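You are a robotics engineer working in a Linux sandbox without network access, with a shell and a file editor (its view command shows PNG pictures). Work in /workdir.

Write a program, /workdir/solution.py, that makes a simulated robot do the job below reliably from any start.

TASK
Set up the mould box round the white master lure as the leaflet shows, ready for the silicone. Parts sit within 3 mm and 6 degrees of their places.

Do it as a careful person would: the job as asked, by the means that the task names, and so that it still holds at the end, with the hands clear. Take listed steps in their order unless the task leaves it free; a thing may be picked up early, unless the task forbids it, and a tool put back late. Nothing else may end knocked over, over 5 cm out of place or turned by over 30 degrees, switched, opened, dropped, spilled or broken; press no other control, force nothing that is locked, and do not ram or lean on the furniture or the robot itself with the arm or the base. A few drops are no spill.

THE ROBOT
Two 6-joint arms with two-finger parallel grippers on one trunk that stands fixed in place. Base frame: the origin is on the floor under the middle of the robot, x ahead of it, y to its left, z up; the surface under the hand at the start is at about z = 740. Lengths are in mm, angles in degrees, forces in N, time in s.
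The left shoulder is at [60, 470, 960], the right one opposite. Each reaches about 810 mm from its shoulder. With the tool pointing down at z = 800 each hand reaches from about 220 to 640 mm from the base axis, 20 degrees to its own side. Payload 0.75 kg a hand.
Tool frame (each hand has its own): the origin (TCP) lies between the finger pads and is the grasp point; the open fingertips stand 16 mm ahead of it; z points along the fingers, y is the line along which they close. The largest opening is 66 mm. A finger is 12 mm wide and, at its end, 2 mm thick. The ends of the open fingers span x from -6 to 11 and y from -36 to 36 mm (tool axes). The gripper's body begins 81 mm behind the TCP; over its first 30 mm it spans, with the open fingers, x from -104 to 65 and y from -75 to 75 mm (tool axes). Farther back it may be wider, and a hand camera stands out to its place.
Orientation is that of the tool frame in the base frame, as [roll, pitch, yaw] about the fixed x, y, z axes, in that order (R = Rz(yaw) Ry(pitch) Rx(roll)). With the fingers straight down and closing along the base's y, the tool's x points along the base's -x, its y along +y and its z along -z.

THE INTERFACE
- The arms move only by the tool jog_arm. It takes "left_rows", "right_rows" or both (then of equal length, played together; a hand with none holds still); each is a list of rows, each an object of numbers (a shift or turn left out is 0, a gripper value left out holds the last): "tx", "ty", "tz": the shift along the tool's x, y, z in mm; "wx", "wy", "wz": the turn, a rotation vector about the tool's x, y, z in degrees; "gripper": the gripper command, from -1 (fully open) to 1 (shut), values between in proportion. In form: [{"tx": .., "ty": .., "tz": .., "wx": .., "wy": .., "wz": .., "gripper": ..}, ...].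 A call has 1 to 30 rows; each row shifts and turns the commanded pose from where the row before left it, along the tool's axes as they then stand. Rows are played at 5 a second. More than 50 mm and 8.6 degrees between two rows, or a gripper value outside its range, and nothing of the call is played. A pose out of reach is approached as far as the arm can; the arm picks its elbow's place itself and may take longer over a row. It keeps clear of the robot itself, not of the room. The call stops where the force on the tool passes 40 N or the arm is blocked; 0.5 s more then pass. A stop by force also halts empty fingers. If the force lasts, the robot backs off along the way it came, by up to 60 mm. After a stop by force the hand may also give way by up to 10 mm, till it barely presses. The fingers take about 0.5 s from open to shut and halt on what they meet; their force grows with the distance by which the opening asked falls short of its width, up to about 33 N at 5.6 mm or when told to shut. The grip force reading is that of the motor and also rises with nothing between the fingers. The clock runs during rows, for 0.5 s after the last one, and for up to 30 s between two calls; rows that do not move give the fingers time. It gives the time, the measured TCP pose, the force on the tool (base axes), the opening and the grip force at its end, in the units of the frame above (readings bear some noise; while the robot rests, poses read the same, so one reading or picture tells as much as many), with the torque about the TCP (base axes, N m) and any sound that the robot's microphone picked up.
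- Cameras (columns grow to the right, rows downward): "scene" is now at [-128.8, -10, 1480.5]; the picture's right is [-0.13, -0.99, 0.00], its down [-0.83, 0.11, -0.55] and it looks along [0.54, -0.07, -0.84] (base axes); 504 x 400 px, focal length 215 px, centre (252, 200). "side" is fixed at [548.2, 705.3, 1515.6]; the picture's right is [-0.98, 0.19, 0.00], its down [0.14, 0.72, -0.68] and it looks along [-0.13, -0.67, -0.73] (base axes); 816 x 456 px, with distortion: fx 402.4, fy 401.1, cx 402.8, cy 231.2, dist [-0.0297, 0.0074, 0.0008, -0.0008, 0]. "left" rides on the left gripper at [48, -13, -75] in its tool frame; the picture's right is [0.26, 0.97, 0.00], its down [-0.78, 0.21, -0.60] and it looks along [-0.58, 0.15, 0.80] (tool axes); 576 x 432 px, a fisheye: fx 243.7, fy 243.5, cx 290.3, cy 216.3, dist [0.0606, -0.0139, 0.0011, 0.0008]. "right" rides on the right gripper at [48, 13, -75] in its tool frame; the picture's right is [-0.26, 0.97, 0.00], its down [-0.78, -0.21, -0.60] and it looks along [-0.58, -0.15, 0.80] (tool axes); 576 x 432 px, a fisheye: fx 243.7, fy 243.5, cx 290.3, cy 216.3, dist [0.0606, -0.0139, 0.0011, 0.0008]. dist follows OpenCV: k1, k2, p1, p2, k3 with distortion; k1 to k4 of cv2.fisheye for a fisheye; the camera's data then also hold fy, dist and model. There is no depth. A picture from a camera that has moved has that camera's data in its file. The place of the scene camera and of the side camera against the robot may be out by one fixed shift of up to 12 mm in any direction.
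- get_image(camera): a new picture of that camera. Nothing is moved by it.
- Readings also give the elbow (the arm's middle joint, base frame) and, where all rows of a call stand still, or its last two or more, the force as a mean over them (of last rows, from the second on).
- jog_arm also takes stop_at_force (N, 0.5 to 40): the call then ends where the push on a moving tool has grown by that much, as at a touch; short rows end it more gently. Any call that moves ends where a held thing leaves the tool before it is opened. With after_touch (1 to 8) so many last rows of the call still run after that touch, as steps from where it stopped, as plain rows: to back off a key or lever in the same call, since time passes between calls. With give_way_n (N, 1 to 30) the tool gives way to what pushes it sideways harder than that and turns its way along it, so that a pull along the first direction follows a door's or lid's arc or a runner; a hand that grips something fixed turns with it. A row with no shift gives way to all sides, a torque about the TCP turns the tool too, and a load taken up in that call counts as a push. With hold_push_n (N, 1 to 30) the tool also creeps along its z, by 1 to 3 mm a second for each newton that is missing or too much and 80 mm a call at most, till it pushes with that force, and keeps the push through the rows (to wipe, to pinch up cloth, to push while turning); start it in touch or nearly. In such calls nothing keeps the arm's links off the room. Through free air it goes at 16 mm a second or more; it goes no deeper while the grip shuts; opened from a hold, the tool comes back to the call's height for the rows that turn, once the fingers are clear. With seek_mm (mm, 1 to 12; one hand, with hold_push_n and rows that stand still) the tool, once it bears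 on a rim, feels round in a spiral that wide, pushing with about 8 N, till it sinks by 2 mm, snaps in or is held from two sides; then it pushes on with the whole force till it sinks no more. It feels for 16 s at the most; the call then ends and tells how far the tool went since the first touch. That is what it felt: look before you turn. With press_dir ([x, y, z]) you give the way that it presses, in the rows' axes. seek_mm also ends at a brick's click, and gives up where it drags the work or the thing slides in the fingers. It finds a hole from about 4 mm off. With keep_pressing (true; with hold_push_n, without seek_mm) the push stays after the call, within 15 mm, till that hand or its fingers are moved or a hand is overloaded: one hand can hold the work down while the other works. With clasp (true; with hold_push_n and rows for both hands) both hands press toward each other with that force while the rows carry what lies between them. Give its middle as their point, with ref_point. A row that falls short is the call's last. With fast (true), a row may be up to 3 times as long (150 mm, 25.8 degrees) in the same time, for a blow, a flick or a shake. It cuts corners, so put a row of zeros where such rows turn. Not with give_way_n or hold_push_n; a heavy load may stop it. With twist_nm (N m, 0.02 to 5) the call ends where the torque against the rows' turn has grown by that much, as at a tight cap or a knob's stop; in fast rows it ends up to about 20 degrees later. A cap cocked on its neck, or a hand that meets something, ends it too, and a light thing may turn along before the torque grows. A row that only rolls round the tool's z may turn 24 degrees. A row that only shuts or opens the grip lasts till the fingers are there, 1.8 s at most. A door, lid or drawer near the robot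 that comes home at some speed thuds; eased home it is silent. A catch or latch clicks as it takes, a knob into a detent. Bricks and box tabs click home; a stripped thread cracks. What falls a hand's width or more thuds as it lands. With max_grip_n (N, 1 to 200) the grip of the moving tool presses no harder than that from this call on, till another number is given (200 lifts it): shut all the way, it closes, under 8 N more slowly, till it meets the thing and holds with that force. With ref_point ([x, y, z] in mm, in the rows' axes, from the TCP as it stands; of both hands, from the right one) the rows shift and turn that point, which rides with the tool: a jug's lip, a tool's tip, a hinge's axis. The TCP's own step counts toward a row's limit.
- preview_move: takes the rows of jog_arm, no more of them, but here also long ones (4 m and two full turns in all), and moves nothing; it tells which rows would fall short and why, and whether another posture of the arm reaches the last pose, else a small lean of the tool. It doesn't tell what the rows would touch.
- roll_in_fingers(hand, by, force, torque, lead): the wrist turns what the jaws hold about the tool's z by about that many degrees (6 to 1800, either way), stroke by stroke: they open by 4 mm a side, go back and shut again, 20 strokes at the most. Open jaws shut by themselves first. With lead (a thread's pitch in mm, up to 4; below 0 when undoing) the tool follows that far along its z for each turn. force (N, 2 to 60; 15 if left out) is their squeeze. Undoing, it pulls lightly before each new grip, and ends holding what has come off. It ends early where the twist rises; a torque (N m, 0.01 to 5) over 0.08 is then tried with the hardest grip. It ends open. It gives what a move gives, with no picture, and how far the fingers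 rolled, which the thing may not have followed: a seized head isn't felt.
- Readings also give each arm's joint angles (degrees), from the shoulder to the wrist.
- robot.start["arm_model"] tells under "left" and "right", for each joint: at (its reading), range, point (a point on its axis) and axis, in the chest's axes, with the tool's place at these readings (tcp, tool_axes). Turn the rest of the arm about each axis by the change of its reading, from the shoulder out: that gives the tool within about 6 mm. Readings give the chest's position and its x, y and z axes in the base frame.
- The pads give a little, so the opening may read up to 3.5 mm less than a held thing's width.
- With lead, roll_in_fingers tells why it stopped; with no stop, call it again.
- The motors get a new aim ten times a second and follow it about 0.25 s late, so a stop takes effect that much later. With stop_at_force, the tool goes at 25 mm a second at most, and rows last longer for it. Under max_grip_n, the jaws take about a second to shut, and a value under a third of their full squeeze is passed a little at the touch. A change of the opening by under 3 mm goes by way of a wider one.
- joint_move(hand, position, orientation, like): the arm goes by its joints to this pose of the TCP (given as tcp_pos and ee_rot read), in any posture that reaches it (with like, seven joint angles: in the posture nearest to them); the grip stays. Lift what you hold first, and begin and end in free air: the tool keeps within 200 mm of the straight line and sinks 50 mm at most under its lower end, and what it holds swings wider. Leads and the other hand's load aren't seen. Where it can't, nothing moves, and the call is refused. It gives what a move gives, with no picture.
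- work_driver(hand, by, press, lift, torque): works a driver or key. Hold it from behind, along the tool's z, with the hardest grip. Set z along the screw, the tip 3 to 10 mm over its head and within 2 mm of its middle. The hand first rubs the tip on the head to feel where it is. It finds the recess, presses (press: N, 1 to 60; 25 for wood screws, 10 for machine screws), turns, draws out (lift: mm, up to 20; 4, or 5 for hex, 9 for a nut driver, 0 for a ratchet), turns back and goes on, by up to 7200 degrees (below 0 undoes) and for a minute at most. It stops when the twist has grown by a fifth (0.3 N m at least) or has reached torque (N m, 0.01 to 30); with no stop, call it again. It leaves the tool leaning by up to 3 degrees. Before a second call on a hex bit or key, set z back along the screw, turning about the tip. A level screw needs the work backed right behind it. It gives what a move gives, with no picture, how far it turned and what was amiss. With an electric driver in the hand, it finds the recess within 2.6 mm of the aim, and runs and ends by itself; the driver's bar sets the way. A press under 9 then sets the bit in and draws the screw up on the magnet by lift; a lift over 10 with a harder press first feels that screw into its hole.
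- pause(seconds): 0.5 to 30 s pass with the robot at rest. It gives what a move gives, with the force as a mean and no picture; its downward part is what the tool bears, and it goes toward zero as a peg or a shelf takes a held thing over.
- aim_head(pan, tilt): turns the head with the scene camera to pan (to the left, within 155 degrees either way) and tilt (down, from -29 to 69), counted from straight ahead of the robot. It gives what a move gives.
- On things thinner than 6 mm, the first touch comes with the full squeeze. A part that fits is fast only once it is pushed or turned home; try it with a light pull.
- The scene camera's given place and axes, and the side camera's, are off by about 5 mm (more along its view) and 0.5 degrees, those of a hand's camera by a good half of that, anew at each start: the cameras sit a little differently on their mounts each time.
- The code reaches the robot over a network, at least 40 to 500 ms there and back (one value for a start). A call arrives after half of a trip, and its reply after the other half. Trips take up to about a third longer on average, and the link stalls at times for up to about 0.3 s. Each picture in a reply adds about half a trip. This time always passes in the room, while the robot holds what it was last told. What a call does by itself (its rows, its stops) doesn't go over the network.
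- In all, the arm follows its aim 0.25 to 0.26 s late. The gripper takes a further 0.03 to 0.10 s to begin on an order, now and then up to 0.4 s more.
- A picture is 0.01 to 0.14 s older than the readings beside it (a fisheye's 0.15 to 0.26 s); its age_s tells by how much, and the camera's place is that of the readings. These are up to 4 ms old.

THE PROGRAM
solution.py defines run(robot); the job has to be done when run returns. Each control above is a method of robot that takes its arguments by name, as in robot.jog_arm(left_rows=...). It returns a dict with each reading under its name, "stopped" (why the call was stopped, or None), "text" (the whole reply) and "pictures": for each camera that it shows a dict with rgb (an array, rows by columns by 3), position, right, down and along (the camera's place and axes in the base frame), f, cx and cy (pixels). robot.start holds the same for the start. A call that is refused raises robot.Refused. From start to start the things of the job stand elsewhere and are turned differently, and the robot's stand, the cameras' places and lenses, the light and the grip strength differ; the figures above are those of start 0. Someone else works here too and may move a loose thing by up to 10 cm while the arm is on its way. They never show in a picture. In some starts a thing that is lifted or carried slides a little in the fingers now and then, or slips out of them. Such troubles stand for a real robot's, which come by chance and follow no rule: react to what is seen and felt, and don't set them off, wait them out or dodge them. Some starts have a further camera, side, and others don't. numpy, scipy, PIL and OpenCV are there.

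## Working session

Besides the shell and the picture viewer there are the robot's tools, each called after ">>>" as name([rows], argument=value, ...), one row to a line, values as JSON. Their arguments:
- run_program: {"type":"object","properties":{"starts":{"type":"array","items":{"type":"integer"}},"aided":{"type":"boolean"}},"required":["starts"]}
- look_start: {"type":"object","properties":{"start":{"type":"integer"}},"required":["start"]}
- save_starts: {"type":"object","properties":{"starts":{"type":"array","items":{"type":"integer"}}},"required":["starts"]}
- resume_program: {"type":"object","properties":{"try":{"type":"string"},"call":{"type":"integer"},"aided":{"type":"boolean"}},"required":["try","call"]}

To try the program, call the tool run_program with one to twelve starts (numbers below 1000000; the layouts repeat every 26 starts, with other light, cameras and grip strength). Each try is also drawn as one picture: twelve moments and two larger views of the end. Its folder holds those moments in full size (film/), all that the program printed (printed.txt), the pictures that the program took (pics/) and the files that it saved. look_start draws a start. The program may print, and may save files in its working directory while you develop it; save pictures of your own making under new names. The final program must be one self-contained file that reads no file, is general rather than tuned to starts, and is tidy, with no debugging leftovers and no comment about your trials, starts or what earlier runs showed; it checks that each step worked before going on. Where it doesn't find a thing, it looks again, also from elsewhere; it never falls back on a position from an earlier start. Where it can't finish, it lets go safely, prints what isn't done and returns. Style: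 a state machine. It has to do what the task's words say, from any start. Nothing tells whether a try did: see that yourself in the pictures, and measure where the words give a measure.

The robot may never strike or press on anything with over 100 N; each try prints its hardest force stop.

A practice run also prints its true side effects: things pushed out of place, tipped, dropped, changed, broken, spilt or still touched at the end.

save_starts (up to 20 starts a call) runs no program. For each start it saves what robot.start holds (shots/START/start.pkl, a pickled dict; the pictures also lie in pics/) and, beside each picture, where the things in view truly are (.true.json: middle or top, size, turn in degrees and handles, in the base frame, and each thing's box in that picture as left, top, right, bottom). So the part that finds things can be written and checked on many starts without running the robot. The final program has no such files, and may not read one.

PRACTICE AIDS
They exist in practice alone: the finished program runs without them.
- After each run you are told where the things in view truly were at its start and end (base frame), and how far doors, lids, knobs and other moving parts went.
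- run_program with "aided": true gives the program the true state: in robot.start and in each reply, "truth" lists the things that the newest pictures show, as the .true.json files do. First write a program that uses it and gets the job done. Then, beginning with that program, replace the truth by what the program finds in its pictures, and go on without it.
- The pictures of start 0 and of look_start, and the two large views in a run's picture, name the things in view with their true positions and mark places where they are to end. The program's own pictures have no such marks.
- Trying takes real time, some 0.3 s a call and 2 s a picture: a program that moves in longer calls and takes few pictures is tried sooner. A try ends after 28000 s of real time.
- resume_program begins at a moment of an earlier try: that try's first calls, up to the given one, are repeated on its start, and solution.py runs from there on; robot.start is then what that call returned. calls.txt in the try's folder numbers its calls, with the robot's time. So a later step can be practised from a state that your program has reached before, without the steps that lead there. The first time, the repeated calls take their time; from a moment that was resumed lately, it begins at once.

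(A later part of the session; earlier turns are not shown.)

```bash
cd /workdir && cat parts/40_scene.py parts/50_arm.py
```

```text
# ---------------------------------------------------------------- kinds of part and how they are gripped

RISE = 45.
Pinch = collections.namedtuple('Pinch', 'at facings width cost tilts', defaults=[55])


class Kind:
    """A kind of part.

    rims: the heights over its seat at which it passes an edge; pinches: where and how it may be gripped;
    skews, rolls: the angles by which the fingers may be askew to it, about the vertical and about its length;
    drop: the height from which it may be left to settle; pitch: the angle at which it is fed in, one corner first;
    blind: the cost of a grip that shows the camera no end of it.
    """

    def __init__(self, name, shape, rims, symmetries, pinches, skews=(), rolls=(), drop=0, pitch=0, blind=0):
        self.name, self.shape, self.rims, self.drop, self.pitch, self.wall = name, shape, rims, drop, pitch, 'wall' in name
        self.skews, self.rolls = ([0] + [sign * a for a in angles for sign in (1, -1)] for angles in (skews, rolls))
        self.rise = max(RISE, rims[0] + 14)
        self.symmetries = np.array([pose(R) for R in symmetries])
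        self.faces = np.r_[np.eye(3), -np.eye(3)] if len(shape.skin) else shape.solids[0].planes[:, :3]
        cloud = np.vstack([shape.corners, shape.creases[::2, :3], shape.skin[::20, :3]])
        chosen = [0]
        while len(chosen) < 60:
            chosen.append(norm(cloud[:, None] - cloud[chosen], axis=2).min(1).argmax())
        self.cloud = cloud[chosen]
        choices = [(pinch, facing, tilt) for pinch in pinches for facing in pinch.facings
                   for tilt in range(-pinch.tilts, pinch.tilts + 1, 5)]
        self.grips = np.array([pose(facing @ ry(tilt) @ DOWN, pinch.at) @ shift(-TIP) for pinch, facing, tilt in choices])
        self.widths = np.array([pinch.width for pinch, _, _ in choices])
        sights = np.array([apply(inv(grip), self.cloud) for grip in self.grips]) - CAMERA_AT
        aside = np.degrees(np.arctan2(sights[..., 0], sights[..., 2])).max(1)
        self.grip_costs = np.array([pinch.cost for pinch, _, _ in choices]) + blind * ramp(aside, 4, 14)

    def levelled(self, R):
        """The attitude nearest to R in which the part rests on level ground."""
        return turn_onto(min(self.faces @ R.T, key=lambda face: face[2]), -Z) @ R


def turns(count):
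    return [rz(360 * i / count) for i in range(count)]


def wall_pinches(along_top, lying):
    """Grips on a wall's top edge, and across its face for when it lies flat."""
    return ([Pinch((x, 0, z), turns(1), 4.6, abs(x) / 60 + (z - 10) / 10) for x in along_top for z in (10, 15)]
            + [Pinch((x, y, 0), [rx(90) @ R for R in turns(2)], 50, 6 - y, tilts) for x in lying for y, tilts in ((1.5, 10), (0, 35))])


ACROSS, ALONG, SKEWS = turns(2), turns(4)[1::2], (15, 30, 45)
BELLY_UP = [R @ ry(2) @ rx(180) @ ry(-2) for R in ACROSS]
KINDS = {kind.name: kind for kind in (
    Kind('bed', BED, [RECESS_DEPTH], turns(1), [Pinch((x, 0, -1), ACROSS, 58, abs(x) / 15) for x in (0, 15, -15, 35, -35)],
         rolls=(5, 10), drop=3),
    Kind('lure', LURE, [7], turns(1),
         [Pinch((x, y, z), facings, width, abs(x + 18) / 12) for z, facings in ((-4, ACROSS), (4, BELLY_UP))
          for x, y, width in ((-12, 0, 36), (-25, 0, 37), (4, -.5, 34), (-50, -1.5, 30))], skews=SKEWS, drop=6, blind=1),
    Kind('wedge', WEDGE, [POCKET_DEPTH], turns(1), [Pinch((2, 0, 0), ACROSS, 17, 0), Pinch((0, 0, 0), ALONG, 28, 0)], skews=SKEWS[:2]),
    Kind('peg', PEG, [HOLE_DEPTH], turns(24), [Pinch((x, 0, z), turns(1), 8.3, abs(x) / 4 + (z - 2) / 2, 75) for x, z in ((0, 2), (1.5, 2), (-1.5, 2), (0, 5))]
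         + [Pinch((0, 0, -2), [rx(180)], 8.3, 1)]),
    Kind('post', POST, [SOCKET_DEPTH + BED_RISE, SOCKET_DEPTH], turns(4) + [R @ rx(180) for R in turns(4)],
         [Pinch((0, 0, z), turns(1), 19.7, cost, 90) for z, cost in ((13, 0), (19, .3), (3, .8))] + [Pinch((0, 0, 0), [rx(90)], 62, 6, 90)],
         skews=SKEWS),
    Kind('long wall', LONG_WALL, [62 - SOCKET_DEPTH, BED_RISE], turns(2), wall_pinches((-75, -60, -45, -20, 0, 20, 45), (0, 35, -35)),
         skews=SKEWS[:1], rolls=(4, 8), pitch=3.8, blind=3),
    Kind('short wall', SHORT_WALL, [62 - SOCKET_DEPTH, BED_RISE], turns(2), wall_pinches((0, 8, -8, 16, -16), (0, 14, -14)),
         skews=SKEWS[:1], pitch=12))}


class Part:
    """A part with its pose, the fixture that it moves with, the place that it has been put in, and whether it has tumbled."""

    def __init__(self, kind, T, on=None, tumbled=False):
        self.kind, self.pose, self.on, self.place, self.tumbled = KINDS[kind], T, on, None, tumbled or T[2, 2] < .5


class Place:
    """Where a part belongs, in the frame of the plate or of the bed."""

    def __init__(self, kind, on, at, yaws=(0,)):
        self.kind, self.on, self.poses, self.part = KINDS[kind], on, [pose(rz(yaw), at) for yaw in yaws], None

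    def outward(self, base):
        return unit(base[:3, :2] @ self.poses[0][:2, 3])


def places_in_order():
    """The leaflet's steps after the plate, each a list of places."""
    return [[Place('bed', 'plate', (0, 0, PLATE_TOP - RECESS_DEPTH + 8), (0, 180))],
            [Place('lure', 'bed', (-9.5, 2, BED_TOP + LURE_RISE))],
            [Place('wedge', 'bed', (83.9, 0, BED_TOP - POCKET_DEPTH + 9.5))],
            [Place('peg', 'bed', (x, y, BED_TOP - HOLE_DEPTH + 10.5)) for x, y in HOLES],
            [Place('post', 'plate', (x, y, PLATE_TOP - SOCKET_DEPTH + 31)) for x, y in SOCKETS],
            [Place('long wall', 'plate', (0, y, PLATE_TOP + 25)) for y in (32, -32)],
            [Place('short wall', 'plate', (x, 0, PLATE_TOP + 25), (90,)) for x in (103, -103)]]


# ---------------------------------------------------------------- the table and what is in the way on it

def finger_cloud():
    points = np.vstack([polyhedron(solid.points, 5 if i == 0 else 12)[:, :3] for i, solid in enumerate(FINGERS[1].solids)])
    return np.vstack([FINGERS[1].solids[0].points, points[np.unique((points / 5).round(), axis=0, return_index=True)[1]]])


FINGER_CLOUD = finger_cloud()
HAND_BALLS = np.array([(x, y, -96, 16) for x in (-16, 16) for y in np.linspace(-62, 62, 7)]
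                      + [(x, y, z, 18) for x, z in ((-88, -108), (-74, -122)) for y in (-8, 8)]
                      + [(-45, 0, -122, 24), (0, 0, -130, 42), (0, 0, -170, 42), (0, 0, -205, 46)], float)
FINGER_BALLS = np.array([(4, 1, 12, 6), (3.5, 2.5, 3, 8), (2.5, 5, -9, 10.5), (1, 9, -24, 15), (0, 14, -42, 21), (0, 18, -64, 25)])
GUARD_BALLS = np.array([(0, 0, -40, 72), (-90, 0, -125, 38), (0, 0, -200, 46)], float)
LEAFLET_HALF, LEAFLET_LENGTH, LEAFLET_LEAN = 208., 290., 25.
LEAFLET = Shape([Solid([(x, y, z) for y in (-LEAFLET_HALF, LEAFLET_HALF)
                        for x, _, z in (0 * X, 220 * X, ry(LEAFLET_LEAN) @ Z * LEAFLET_LENGTH)])],
                [apply_to_creases(pose(ry(LEAFLET_LEAN - 90)), rim(rectangle(LEAFLET_LENGTH / 2, LEAFLET_HALF, (LEAFLET_LENGTH / 2, 0)), 0, Z, 6))])
TABLE_WIDTH, TABLE_CORNER = 1200., 180.
TABLE_OUTLINE = np.array([(0, 0), (560, 0), (560, TABLE_WIDTH), *circle(TABLE_CORNER, (TABLE_CORNER, TABLE_WIDTH - TABLE_CORNER), 24)[6:13]])
ROOM = Shape([Solid([(x * (1 + (x == 560)), y, z) for x, y in TABLE_OUTLINE for z in (-60, 0)]), block((-600, 1200), (-100, 0), (-60, 900))],
             [edge[None] for edge in rim(TABLE_OUTLINE, 0, Z, 8) if edge[0] < 559])
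ROBOT = Shape([block((-600, 135), (-700, 700), (0, 865))])


def from_robot(tools):
    """How far the hand stays outside the zone that the robot keeps free round its own stand."""
    x, _, z = np.moveaxis(tools[..., :3, :3] @ GUARD_BALLS[:, :3].T + tools[..., :3, 3:], -2, 0)
    return (np.hypot(np.maximum(x - 160, 0), np.maximum(z - 850, 0)) - GUARD_BALLS[:, 3]).min(-1)


def hand_balls(opening):
    """Middles and radii of balls that take in either hand, in its tool frame."""
    half = np.vstack([FINGER_BALLS + (0, opening / 2, 0, 0), (50, 13, -88, 18)])
    return np.vstack([HAND_BALLS, half, half * (1, -1, 1, 1)])


class Scene:
    """What is known to stand where."""

    def __init__(self):
        self.fixtures = {'robot': (ROBOT, np.eye(4))}
        self.parts, self.dropped = [], set()
        self.steps = places_in_order()

    @property
    def places(self):
        return sum(self.steps, [])

    def next_places(self):
        """The empty places of the first step that is not done."""
        return next(filter(None, ([place for place in places if not place.part] for places in self.steps)), [])

    def parts_of(self, kind):
        return [part for part in self.parts if part.kind is kind]

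    def pose_of(self, fixture):
        return self.fixtures[fixture][1]

    def move(self, fixture, T):
        """Takes a fixture to a new pose, with the parts on it."""
        shape, old = self.fixtures[fixture]
        self.fixtures[fixture] = shape, T
        for part in self.parts:
            if part.on == fixture:
                part.pose = T @ inv(old) @ part.pose

    def base_of(self, place):
        return self.pose_of('plate') if place.on == 'plate' else self.parts_of(KINDS['bed'])[0].pose

    def seats(self, place):
        return [self.base_of(place) @ T for T in place.poses]

    def assembly(self):
        """The plate and the upper edges of what is seated in it, as one shape, and the parts that went into that."""
        parts = [part for part in self.parts if part.place and part.place.on == 'plate']
        solids, creases = list(PLATE.solids), [PLATE.creases]
        for part in parts:
            T = inv(self.pose_of('plate')) @ part.pose
            edges = apply_to_creases(T, part.kind.shape.creases)
            solids += [Solid(apply(T, solid.points)) for solid in part.kind.shape.solids]
            creases.append(edges[edges[:, 2] > edges[:, 2].max() - 1])
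        return Shape(solids, creases), parts

    def things(self, but=()):
        """Shape and pose of everything, leaving out the named fixtures and the given parts."""
        return ([thing for name, thing in self.fixtures.items() if name not in but]
                + [(part.kind.shape, part.pose) for part in self.parts if part not in but])


class Obstacles:
    """Convex solids in the base frame, for quick distances."""

    def __init__(self, things):
        solids = [(solid, T, shape.berth) for shape, T in things for solid in shape.solids]
        self.planes = [solid.planes @ inv(T) - (0, 0, 0, berth) for solid, T, berth in solids]
        corners = [np.vstack([apply(T, solid.points) + side * berth for side in (1, -1)]) for solid, T, berth in solids]
        self.low, self.high = np.array([c.min(0) for c in corners]), np.array([c.max(0) for c in corners])

    def distance(self, points, within=25.):
        """Each point's distance from the nearest solid, up to a limit."""
        found = np.full(len(points), within)
        for i in np.flatnonzero(((points.min(0) - within < self.high) & (points.max(0) + within > self.low)).all(1)):
            outside = np.maximum(self.low[i] - points, points - self.high[i]).max(1)
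            near = outside < found
            if near.any():
                d = (points[near] @ self.planes[i][:, :3].T + self.planes[i][:, 3]).max(1)
                found[near] = np.minimum(found[near], np.maximum(d, outside[near]))
        return found

    def floor(self, points):
        """The height of the highest surface at each point's x and y."""
        found = np.zeros(len(points))
        for planes, low, high in zip(self.planes, self.low, self.high):
            inside = np.flatnonzero(((points[:, :2] > low[:2]) & (points[:, :2] < high[:2])).all(1))
            if len(inside):
                up = planes[:, 2] > -1e-3
                z = -(points[inside, :2] @ planes[:, :2].T + planes[:, 3]) / np.where(up, np.maximum(planes[:, 2], 1e-3), planes[:, 2])
                top = z[:, up].min(1)
                found[inside] = np.maximum(found[inside], top * (top > z[:, ~up].max(1)))
        return found

    def from_fingers(self, tools, opening):
        points = np.vstack([(FINGER_CLOUD + (0, opening / 2, 0)) * (1, side, 1) for side in (1, -1)])
        return self.distance(np.vstack([apply(T, points) for T in tools])).min()

    def from_body(self, hand, tools):
        balls = np.vstack([HAND_BALLS, (50, 13 * HANDS[hand], -88, 18)])
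        return (self.distance(np.vstack([apply(T, balls[:, :3]) for T in tools]), 70) - np.tile(balls[:, 3], len(tools))).min()


# ---------------------------------------------------------------- one arm

ROW_KEYS = ('tx', 'ty', 'tz', 'wx', 'wy', 'wz')
SAG, SAG_PER_LOAD = np.array([0, .1, .27, 0, 0, 0]), np.array([0, .18, 0, 0, 0, 0])
FRICTION, FRICTION_PER_LOAD = np.array([.17, .3, .33, .18, .14, .15]), np.array([0, .13, 0, 0, 0, 0])
BACK_OFF = np.array([.25, .45, .5, .4, .4, .4])
HIGHEST_AIMS, LEAST_ELBOW = np.array([180, 69.8, 180, 180, 180, 180]), 15
FULLY_OPEN, FULL_FORCE = 66., 200


class Setback(Exception):
    """A step did not go as it should."""


def grip_command(opening):
    return float(np.clip(1 - 2 * opening / FULLY_OPEN, -1, 1))


def tool_jacobian(hand, q, point):
    """How a point riding on the tool (mm) and the tool's turn (degrees) follow the joints."""
    _, axes, points = links(hand, q)
    return np.vstack([np.radians(np.cross(axes, point - points)).T, axes.T])


class Arm:
    """An arm with its calibration, its hand camera and the allowance for its joints' friction."""

    def __init__(self, robot, hand):
        self.robot, self.hand = robot, hand
        self.errors = np.zeros(15)
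        self.read(robot.start)
        self.aim, self.sense, self.refused = self.joints.copy(), np.zeros(6), []
        self.sag, self.friction = SAG.copy(), FRICTION.copy()
        self.lens = View(robot.start['pictures'][hand])
        tool = forward(hand, self.joints)
        self.told_mount = pose(tool[:3, :3].T @ self.lens.pose[:3, :3], CAMERA_AT * (1, HANDS[hand], 1))
        self.told_shift = self.lens.eye - (tool @ self.told_mount)[:3, 3]
        self.home = inverse(hand, pose(ry(5) @ DOWN, (300, -470 * HANDS[hand], 960)))
        self.mount, self.tint = self.told_mount.copy(), np.zeros(3)
        self.part, self.width, self.hold, self.gripped = None, 0., None, None

    def read(self, reply):
        """Joint angles that agree best with both the joint and the pose readings."""
        hand = self.hand
        q = np.delete(np.array(reply[hand + '_joint angles'], float), 2)
        T, told = forward(hand, q), Rotation.from_euler('xyz', reply[hand + '_ee_rot'], degrees=True).as_matrix()
        miss = np.r_[reply[hand + '_tcp_pos'] - T[:3, 3], rotvec(told @ T[:3, :3].T)]
        J = tool_jacobian(hand, q, T[:3, 3])
        self.joints = q + np.linalg.solve(J.T @ J + np.eye(6), J.T @ miss)
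        self.opening, self.reply = reply[hand + '_opening'], reply

    def ends(self, errors):
        """The errors of the shoulder's place and of the tool's, as poses before and after the joints."""
        base = shift(shoulder(self.hand))
        return base @ step(errors[6:12]) @ inv(base), shift(errors[12:])

    def tool_at(self, q, errors=None):
        errors = self.errors if errors is None else errors
        before, after = self.ends(errors)
        return before @ forward(self.hand, q + errors[:6]) @ after

    def joints_for(self, T):
        before, after = self.ends(self.errors)
        return inverse(self.hand, inv(before) @ T @ inv(after)) - self.errors[:6]

    @property
    def tool(self):
        return self.tool_at(self.joints)

    @property
    def holding(self):
        return bool(self.part) and self.opening > max(self.width - 8, 1.5)

    def things(self):
        """Shape and pose of the hand and of what it holds."""
        tool = self.tool
        return [(HAND_BODY, tool), *finger_poses(tool, self.opening)] + ([(self.part.kind.shape, tool @ self.hold)] if self.part else [])

    def look(self):
        view = View(self.robot.get_image(camera=self.hand)['pictures'][self.hand])
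        q = inverse(self.hand, shift(-self.told_shift) @ view.pose @ inv(self.told_mount))
        self.joints = self.joints if np.abs(q - self.joints).max() > 3 else q
        view.arm, view.joints, view.opening = self, self.joints, self.opening
        return self.place_view(view)

    def place_view(self, view):
        view.mount, view.pose = self.mount, self.tool_at(view.joints) @ self.mount
        return view

    def imagine(self, tool):
        """A view that tells what the camera would take in with the open hand at that pose."""
        view = copy.copy(self.lens)
        view.arm, view.opening, view.mount, view.pose = self, FULLY_OPEN, self.mount, tool @ self.mount
        return view

    def play(self, aims, opening=None, **options):
        """Leads the joints' aims through the list; returns False if the robot broke the move off."""
        rows, q = [], self.aim
        for goal in np.minimum(aims, HIGHEST_AIMS):
            for count in itertools.count(1):
                tools = [forward(self.hand, q + (goal - q) * i / count) for i in range(count + 1)]
                steps = np.array([gap(a, b) for a, b in zip(tools, tools[1:])])
                if max(norm(steps[:, :3], axis=1).max() / 40, norm(steps[:, 3:], axis=1).max() / 8,
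                       np.abs(goal - q).max() / count / 9) < 1:
                    break
            rows += [dict(zip(ROW_KEYS, s.round(6).tolist())) for s in steps]
            q = goal
        if opening is not None:
            rows[0]['gripper'] = grip_command(opening)
        for first in range(0, len(rows), 30):
            reply = self.robot.jog_arm(**{self.hand + '_rows': rows[first:first + 30]}, **options)
            self.read(reply)
            if reply['stopped'] or 'short by' in reply['text']:
                self.aim, self.sense = self.joints.copy(), np.zeros(6)
                self.refused += [q] * (not reply['stopped'])
                return False
        self.aim = q
        return True

    def lag(self, q, sense):
        """How far the joints come to rest from their aims after moving in the given senses."""
        load = gravity_load(self.hand, q)[1]
        return self.sag + SAG_PER_LOAD * load - sense * (self.friction + FRICTION_PER_LOAD * load)

    def learn(self, miss):
        """Moves down teach the sag of all joints, moves up the shoulder's friction."""
        miss = np.clip(miss, -.8, .8)
        lesson = miss * (.25 + .6 * miss ** 2 / (miss ** 2 + .12))
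        if self.sense[1] < 0:
            lesson = lesson * np.eye(6)[1] / 2
            self.friction = np.clip(self.friction + lesson, FRICTION - .7, FRICTION + .7)
        self.sag = np.clip(self.sag + lesson, SAG - 1.2, SAG + 1.2)

    def follow(self, waypoints, rest=1, free=True, **options):
        """Takes the joints themselves through the waypoints, aiming past each by its friction."""
        if waypoints[-1][1] > HIGHEST_AIMS[1] + .8 or waypoints[-1][2] < LEAST_ELBOW:
            raise Setback('the place is out of reach')
        q, sense, aims = self.joints, self.sense, []
        moving = np.abs(np.array(waypoints) - q).max(0) > .07
        for goal in waypoints:
            turned = np.where(np.abs(goal - q) > .02, np.sign(goal - q), sense) * moving
            if np.abs(self.lag(q, turned) - self.lag(q, sense)).max() > .5:
                aims.append(q - self.lag(q, turned * .85))
            aims.append(goal - self.lag(goal, turned))
            q, sense = goal, turned
        done = self.play(aims + aims[-1:] * rest, **options)
        if done:
            self.sense = sense
            self.learn(free * moving * (aims[-1] < HIGHEST_AIMS) * (self.joints - q))
        return done

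    def poise(self, tool, **options):
        """Comes to rest at a pose with each joint last turning as it will on the way down from there."""
        goal = self.joints_for(tool)
        back = goal - np.where(self.joints_for(shift(0, 0, -5) @ tool) - goal < -.02, -1, 1) * BACK_OFF
        return self.follow([back, back, goal], **options)

    def slide(self, tool, **options):
        """Takes the tool straight to a pose."""
        start = self.tool
        way = gap(start, tool)
        count = 1 + int(max(norm(way[:3]) / 12, norm(way[3:]) / 6))
        return self.follow([self.joints_for(start @ step(way * (i + 1) / count)) for i in range(count)], **options)

    def grip(self, opening, force=FULL_FORCE):
        if abs(opening - self.opening) > 1.5:
            self.play([self.aim] * 3, opening, max_grip_n=force)

    def settle(self, q):
        """Goes by the joints to a posture, after which the aim is known again."""
        T = forward(self.hand, q)
        self.read(self.robot.joint_move(hand=self.hand, position=T[:3, 3].tolist(), like=np.insert(q, 2, 0).tolist(),
                                        orientation=Rotation.from_matrix(T[:3, :3]).as_euler('xyz', degrees=True).tolist()))
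        self.aim, self.sense = q.copy(), np.zeros(6)
```

```bash
cd /workdir && cat parts/57_finder.py
```

```text
# ---------------------------------------------------------------- finding things

def table_tint(views):
    """The colour that a camera gives to the grey table."""
    points = np.array(list(itertools.product(range(300, 700, 12), range(-600, 460, 12), [TABLE])))
    tints = []
    for view in views:
        seen = view.colours(view.project(points[view.sees(points, grow=4)])[None])[0]
        seen = seen[seen[:, 2] > np.percentile(seen[:, 2], 90) - .35]
        tints.append(np.median(seen[seen[:, 1] < np.percentile(seen[:, 1], 30) + .06], 0))
    return np.median(tints, 0)


def blurred(image, millimetres):
    return cv2.GaussianBlur(image, (0, 0), millimetres / Overhead.PITCH)


def paleness(red, yellow, light):
    around = cv2.morphologyEx(blurred(light, 2), cv2.MORPH_OPEN, np.ones((35, 35), np.uint8))
    return ramp(light - around, .06, .25) * ramp(-yellow, -.16, -.08)


def glint(red, yellow, light):
    detail = np.abs(light - blurred(light, 3))
    return ramp(blurred(detail * ramp(-yellow, -.3, -.15), 3), .01, .09)


STAINS = {
    'plate': lambda red, yellow, light: ramp(-red - yellow, .02, .14) * ramp(-light, 0, .3) * ramp(red - yellow, -.2, -.1),
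    'wood': lambda red, yellow, light: ramp(yellow, .08, .17) * ramp(red, .04, .1),
    'bed': lambda red, yellow, light: ramp(yellow - red, .22, .36) * ramp(-red, .1, .2),
    'wedge': lambda red, yellow, light: ramp(red - .8 * yellow, .28, .5),
    'peg': lambda red, yellow, light: ramp(yellow - 1.5 * red, .1, .28) * ramp(yellow, .3, .55) * ramp(red, -.05, .05),
    'wall': lambda red, yellow, light: ramp(red, .3, .42) * ramp(yellow - .6 * red, -.05, .08) * ramp(red - .55 * yellow, 0, .1),
    'print': lambda red, yellow, light: ramp(np.abs(light - blurred(light, 18)), .04, .16),
    'lure': paleness, 'post': glint}


class Overhead:
    """Views laid flat on a level plane, leaving out where they show the given things."""

    PITCH = 1.5

    def __init__(self, views, low, high, z, things=()):
        xs, ys = (np.arange(a, b, self.PITCH) for a, b in zip(low, high))
        self.points = np.stack(np.meshgrid(xs, ys, [z], indexing='ij'), -1)[:, :, 0]
        self.layers, coarse = [], self.points[1::3, 1::3]
        for view in views:
            sight = coarse - view.eye
            ground = view.eye + sight * (view.eye[2] - TABLE - 1) / (view.eye[2] - z)
            seen = view.sees(ground.reshape(-1, 3), things, 3).reshape(coarse.shape[:2])
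            weight = seen * (view.eye[2] - z) / norm(sight, axis=-1) ** 3 * 1e5
            if weight.max() > .3:
                pixels = cv2.resize(view.project(coarse), None, fx=3, fy=3)[:len(xs), :len(ys)]
                weight = cv2.resize(weight, None, fx=3, fy=3)[:len(xs), :len(ys)]
                self.layers.append(((view.colours(pixels) - view.arm.tint).astype(np.float32), weight.astype(np.float32) ** 2))
        self.points = self.points[:3 * coarse.shape[0], :3 * coarse.shape[1]]

    def stain(self, name):
        """How much each spot looks like the named stuff, the nearer views counting more."""
        total, weights = np.zeros((2, *self.points.shape[:2]), np.float32)
        for colours, weight in self.layers:
            total += weight * STAINS[name](*np.moveaxis(colours, -1, 0))
            weights += weight
        return total / (weights + .02)

    def peaks(self, name, outline, yaws, count, least, allowed=1):
        """The places and turns at which an outline best takes in the stain."""
        stain, size = self.stain(name), int(norm(outline, axis=1).max() / self.PITCH) + 10
        merit, best_yaw = np.zeros((2, *stain.shape), np.float32)
        for yaw in yaws:
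            inside = np.zeros((2 * size + 1, 2 * size + 1), np.float32)
            cv2.fillPoly(inside, [np.round(outline @ rz(yaw)[1::-1, :2].T / self.PITCH + size).astype(np.int32)], 1)
            around = cv2.dilate(inside, np.ones((15, 15), np.uint8)) - inside
            fit = cv2.filter2D(stain, -1, inside / inside.sum() - .5 * around / around.sum(), borderType=cv2.BORDER_CONSTANT) * allowed
            best_yaw[fit > merit], merit = yaw, np.maximum(fit, merit)
        found = []
        while len(found) < count and merit.max() > least:
            at = np.unravel_index(merit.argmax(), merit.shape)
            found.append(Match(pose(rz(best_yaw[at]), self.points[at]), score=merit[at]))
            near = np.abs(apply(inv(found[-1].pose), self.points)[..., :2]) < 1.3 * np.abs(outline).max(0) + 5
            merit[near.all(-1)] = 0
        return found


WORKSPACE = np.array([(225., -720), (870, 560)])


def rough_landmarks(views):
    """First guesses at the plate and the two boards."""
    overhead = Overhead(views, (270, -650), (720, 500), BOARD + 5)
    plates = overhead.peaks('plate', rectangle(135, 60), range(0, 180, 5), 1, .05)
    boards = overhead.peaks('wood', rectangle(145, 120), range(-40, 41, 4), 2, .3)
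    if len(plates) + len(boards) < 3:
        raise Setback('the plate and the two boards were not all seen')
    walls = overhead.stain('wall')
    boards.sort(key=lambda board: walls[norm(overhead.points - board.pose[:3, 3], axis=-1) < 120].mean())
    return {name: pose(peak.pose[:3, :3], (*peak.pose[:2, 3], z)) for name, peak, z in zip(
        LANDMARKS, plates + boards, (TABLE + PLATE_TOP, BOARD, BOARD))}


def nearest_views(views, point, count, blockers=()):
    seeing = [view for view in views if view.sees((point + np.r_[np.eye(3), -np.eye(3)] * 6), blockers).mean() > .6]
    return sorted(seeing, key=lambda view: norm(view.eye - point))[:count]


def merit(match):
    return match.score * match.count / (match.count + 15)


def best_match(shape, guesses, views, sigmas, blockers=(), finalists=3):
    """Fits a shape from each guess roughly, and the most promising of them exactly."""
    rough = [search(shape, T, views, upright_spread(T, sigmas), blockers, (1, .4), 400) for T in guesses]
    best = sorted(rough, key=lambda m: -m.score)[:finalists]
    return max((locate(shape, m.pose, views, upright_spread(m.pose, np.array(sigmas) * .5), blockers) for m in best), key=merit)


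def find_surroundings(scene, views):
    """Adds the table with the wall at its right end, and the leaflet that stands behind the plate."""
    blockers = scene.things(['room', 'leaflet'])
    corners = [shift(x, y, TABLE) for x in range(220, 400, 50) for y in range(-770, -580, 50)]
    scene.fixtures['room'] = ROOM, best_match(ROOM, corners, views, (20, 20, 0, 0, 0, .7), blockers).pose
    behind = scene.pose_of('plate')[:2, 3] + np.array([(80, -450), (450, 450)])
    for peak in Overhead(views, *behind, BOARD, blockers).peaks('print', rectangle(50, LEAFLET_HALF), range(-24, 25, 4), 1, .02):
        feet = [shift(0, 0, TABLE - BOARD) @ peak.pose @ shift(x, y, 0) for x in (-90, -70, -50) for y in (-25, 25)]
        facing = sorted(views, key=lambda view: -Edges(view, LEAFLET, feet[2]).count)[:6]
        scene.fixtures['leaflet'] = LEAFLET, best_match(LEAFLET, feet, facing, (10, 20, 0, 0, 0, 4), blockers, 4).pose


def find_plate(scene, views):
    """Looks for the plate all over the table."""
    for peak in Overhead(views, *WORKSPACE, BOARD + 10).peaks('plate', rectangle(135, 60), range(0, 180, 5), 1, .03):
        guesses = [pose(peak.pose[:3, :3] @ R, (*peak.pose[:2, 3], TABLE + PLATE_TOP)) for R in turns(2)]
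        T = min(guesses, key=lambda T: angle(T[:3, 0], scene.pose_of('plate')[:3, 0]))
        scene.move('plate', best_match(PLATE, [T] * 4, views, (8, 8, 0, 0, 0, 3)).pose)


def follow_board(scene, name, view):
    """Brings a board and the parts on it up to date from a view; tells whether it was plainly seen."""
    shape, T = scene.fixtures[name]
    match = locate(shape, T, [view], upright_spread(T, (4, 4, .5, .2, .2, 1.5)), scene.things([name]), 3)
    plain = match.score > .5 and match.count > 60
    if plain:
        scene.move(name, T @ step(gap(T, match.pose) * FLAT))
    return plain


Look = collections.namedtuple('Look', 'stain height outline yaws attitudes fallen', defaults=[()])
HALF_TURN = range(0, 180, 6)
LOOKS = {'bed': [Look('bed', 18, rectangle(100, 29), HALF_TURN, turns(2))],
         'lure': [Look('lure', 12, circle(1) * (72, 17), HALF_TURN, turns(2), BELLY_UP)],
         'wedge': [Look('wedge', 12, circle(11), [0], turns(12),
                        [R @ KINDS['wedge'].levelled(rx(s * 90)) for R in turns(10) for s in (1, -1)])],
         'peg': [Look('peg', 13, circle(5), [0], turns(1) + [R @ ry(90) for R in turns(10)])],
         'post': [Look('post', 58, circle(12), [0], turns(16)[:4]), Look('post', 17, rectangle(31, 11), HALF_TURN, [ry(90)])],
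         'long wall': [Look('wall', 40, rectangle(97, 8), HALF_TURN, turns(1)), Look('wall', 8, rectangle(97, 25), HALF_TURN, [rx(90)])],
         'short wall': [Look('wall', 40, rectangle(26, 8), HALF_TURN, turns(1)), Look('wall', 8, rectangle(26, 25), HALF_TURN, [rx(90)])]}
LABEL = Shape([block((-141, -112), (-46, 46), (-9, 1))])


def rest_on(ground, kind, T):
    """The pose let down onto the ground and, where there is a step under it or beside it, also propped on that."""
    points = kind.cloud @ T[:3, :3].T
    xy = np.vstack([points[:, :2] + margin * unit(points[:, :2]) for margin in (-2, 6)])
    floors = np.maximum(ground.floor(xy + T[:2, 3]), TABLE)
    ways = [(np.eye(3), np.median(floors[:len(points)]))]
    if np.ptp(floors) > 1:
        uphill = unit((floors - floors.mean()) @ xy)
        slope = min(1.3 * np.ptp(floors) / np.ptp(points[:, :2] @ uphill), .55)
        ways.append((turn_onto(Z, np.r_[-slope * uphill, 1]), floors.min()))
    return [pose(R @ T[:3, :3], (*T[:2, 3], z - (points @ R[2]).min())) for R, z in ways]


def fit_resting(scene, kind, guesses, views, doubt):
    """The best fit of a part that rests near one of the guessed poses."""
    blockers = scene.things()
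    ground = Obstacles(blockers)
    rested = [way for T in guesses for way in rest_on(ground, kind, T)]
    views = nearest_views(views, rested[0][:3, 3] + 3 * Z, 4, blockers)
    if not views:
        return Match(guesses[0])
    turn, lean = min(12, 80 * doubt / kind.shape.radius), .5 if len(rested) == len(guesses) else 4
    T = best_match(kind.shape, rested, views, (doubt, doubt, min(lean, 2.5), lean, lean, turn), blockers).pose
    flat, *leaning = rest_on(ground, kind, pose(kind.levelled(T[:3, :3]), T[:3, 3]))
    lean = 2 if kind.name == 'lure' else .3
    match = locate(kind.shape, flat, views, upright_spread(flat, (2, 2, .6, lean, lean, 3)), blockers)
    tilted = [locate(kind.shape, T, views, upright_spread(T, (2, 2, 2, 5, 5, 3)), blockers) for T in [T, *leaning] * len(leaning)]
    return max([match] + [other for other in tilted if merit(other) > merit(match) + .05], key=merit)


def refit(scene, part, views, doubt):
    """A closer fit of a part that is already known."""
    kind, blockers = part.kind, scene.things([part])
    level = rest_on(Obstacles(blockers), kind, pose(kind.levelled(part.pose[:3, :3]), part.pose[:3, 3]))[0]
    off = gap(part.pose, level)
    T = level if not part.on and norm(off[:3]) < 3.5 and norm(off[3:]) < 2 else part.pose
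    lean = 2.5 if norm(off[3:]) > 2 or kind.name == 'lure' else .5
    sigmas = (doubt, doubt, .8, lean, lean, min(8, 60 * doubt / kind.shape.radius))
    near = locate(kind.shape, T, views, upright_spread(T, sigmas), blockers, 3)
    around = [shift(x, y, 0) @ near.pose for radius in (1.5, 3) for x, y in circle(radius * doubt, count=int(4 * radius))]
    far = best_match(kind.shape, around, views, sigmas, blockers, 4)
    return far if merit(far) > merit(near) + .05 else near


def candidates(scene, kind, look, views, count, on_plate):
    """Where the pictures have a part's colour and outline, on the table or else on the plate."""
    if on_plate:
        corners = apply(scene.pose_of('plate'), PLATE.corners)[:, :2]
        known = [(part.kind.shape, part.pose) for part in scene.parts if LOOKS[part.kind.name][0].stain == look.stain]
        overhead = Overhead(views, corners.min(0) - 60, corners.max(0) + 60, TABLE + 2 * PLATE_TOP + 6 + look.height, known)
        return overhead.peaks(look.stain, look.outline, look.yaws, count, .08)
    known = scene.things(['room', *LANDMARKS] + [part for part in scene.parts if part.kind.wall and look.stain == 'post'])
    if look.stain in ('lure', 'post'):
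        known += [scene.fixtures['plate']] + [(LABEL, scene.pose_of(name)) for name in ('parts board', 'walls board')]
    overhead = Overhead(views, *WORKSPACE, TABLE + look.height, known)
    floors = Obstacles([scene.fixtures['room']]).floor(overhead.points.reshape(-1, 3))
    on_table = (floors.round() == TABLE).reshape(overhead.points.shape[:2]).astype(np.uint8)
    return overhead.peaks(look.stain, look.outline, look.yaws, count, .08, cv2.erode(on_table, np.ones((9, 9), np.uint8)))


def find_parts(scene, kind, views, count, on_plate=(False,)):
    """Matches for up to so many parts of a kind that the scene does not hold yet, the best first."""
    matches = []
    for look, where in itertools.product(LOOKS[kind.name], on_plate):
        for peak in candidates(scene, kind, look, views, count + 2, where):
            for attitudes, trust in ((look.attitudes, 1), (look.fallen, 1 if kind in scene.dropped else .8)):
                if attitudes:
                    matches.append(fit_resting(scene, kind, [peak.pose @ pose(R) for R in attitudes], views, 4))
                    matches[-1].score *= trust * min(1, .5 + 1.5 * peak.score)
    found, known = [], [(kind.shape, part.pose) for part in scene.parts if part.kind is kind]
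    for match in sorted(matches, key=lambda m: -m.score):
        taken = known + [(kind.shape, other.pose) for other in found]
        if match.score > .42 and not (taken and Obstacles(taken).distance(apply(match.pose, kind.cloud * .6)).min() < 0):
            found.append(match)
    return found[:count]


def relocate(scene, part, views, doubt):
    """A closer fit of a known part; where that is poor, the part is sought afresh round its place, in any attitude."""
    match = refit(scene, part, views, doubt)
    if match.score < .7:
        rest = copy.copy(scene)
        rest.parts = [other for other in scene.parts if other is not part]
        for other in find_parts(rest, part.kind, views, 2, (False, True)):
            if norm(other.pose[:3, 3] - part.pose[:3, 3]) < 60 and merit(other) > merit(match) + .08:
                if part.kind.name == 'peg' and other.pose[:3, 2] @ part.pose[:3, 2] < 0:
                    other.pose = other.pose @ pose(rx(180))
                part.tumbled = part.tumbled or other.pose[2, 2] < .5
                return other
    return match


def chamfer_evidence(T, view):
    """From a view down on a peg: above zero if its end face is the small one within the chamfer, below zero if it is the plain one."""
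    radii, middles = np.arange(.5, 4.1, .1), np.array(list(itertools.product(np.arange(-1.6, 1.7, .2), repeat=2)))
    rings = middles[:, None, None] + radii[:, None, None] * circle(1, count=32)
    pixels = view.project(apply(T, np.insert(rings, 2, 10.6, -1)))
    tone = sample(view.tone, pixels.reshape(len(middles), -1, 2)).reshape(*rings.shape[:3], 3)
    outward = np.abs(tone[:, 4:] - tone[:, :-4]).mean(-1) / .4
    around = np.abs(np.roll(tone, 1, 2) - np.roll(tone, -1, 2)).mean(-1)[:, 2:-2] / (np.pi / 8)
    roundest = (outward * radii[2:-2, None] - around).sum((1, 2)).argmax()
    inner, outer = np.interp((2.2, 3.3), radii[2:-2], np.median(outward[roundest], 1))
    return inner - .3 * outer
```

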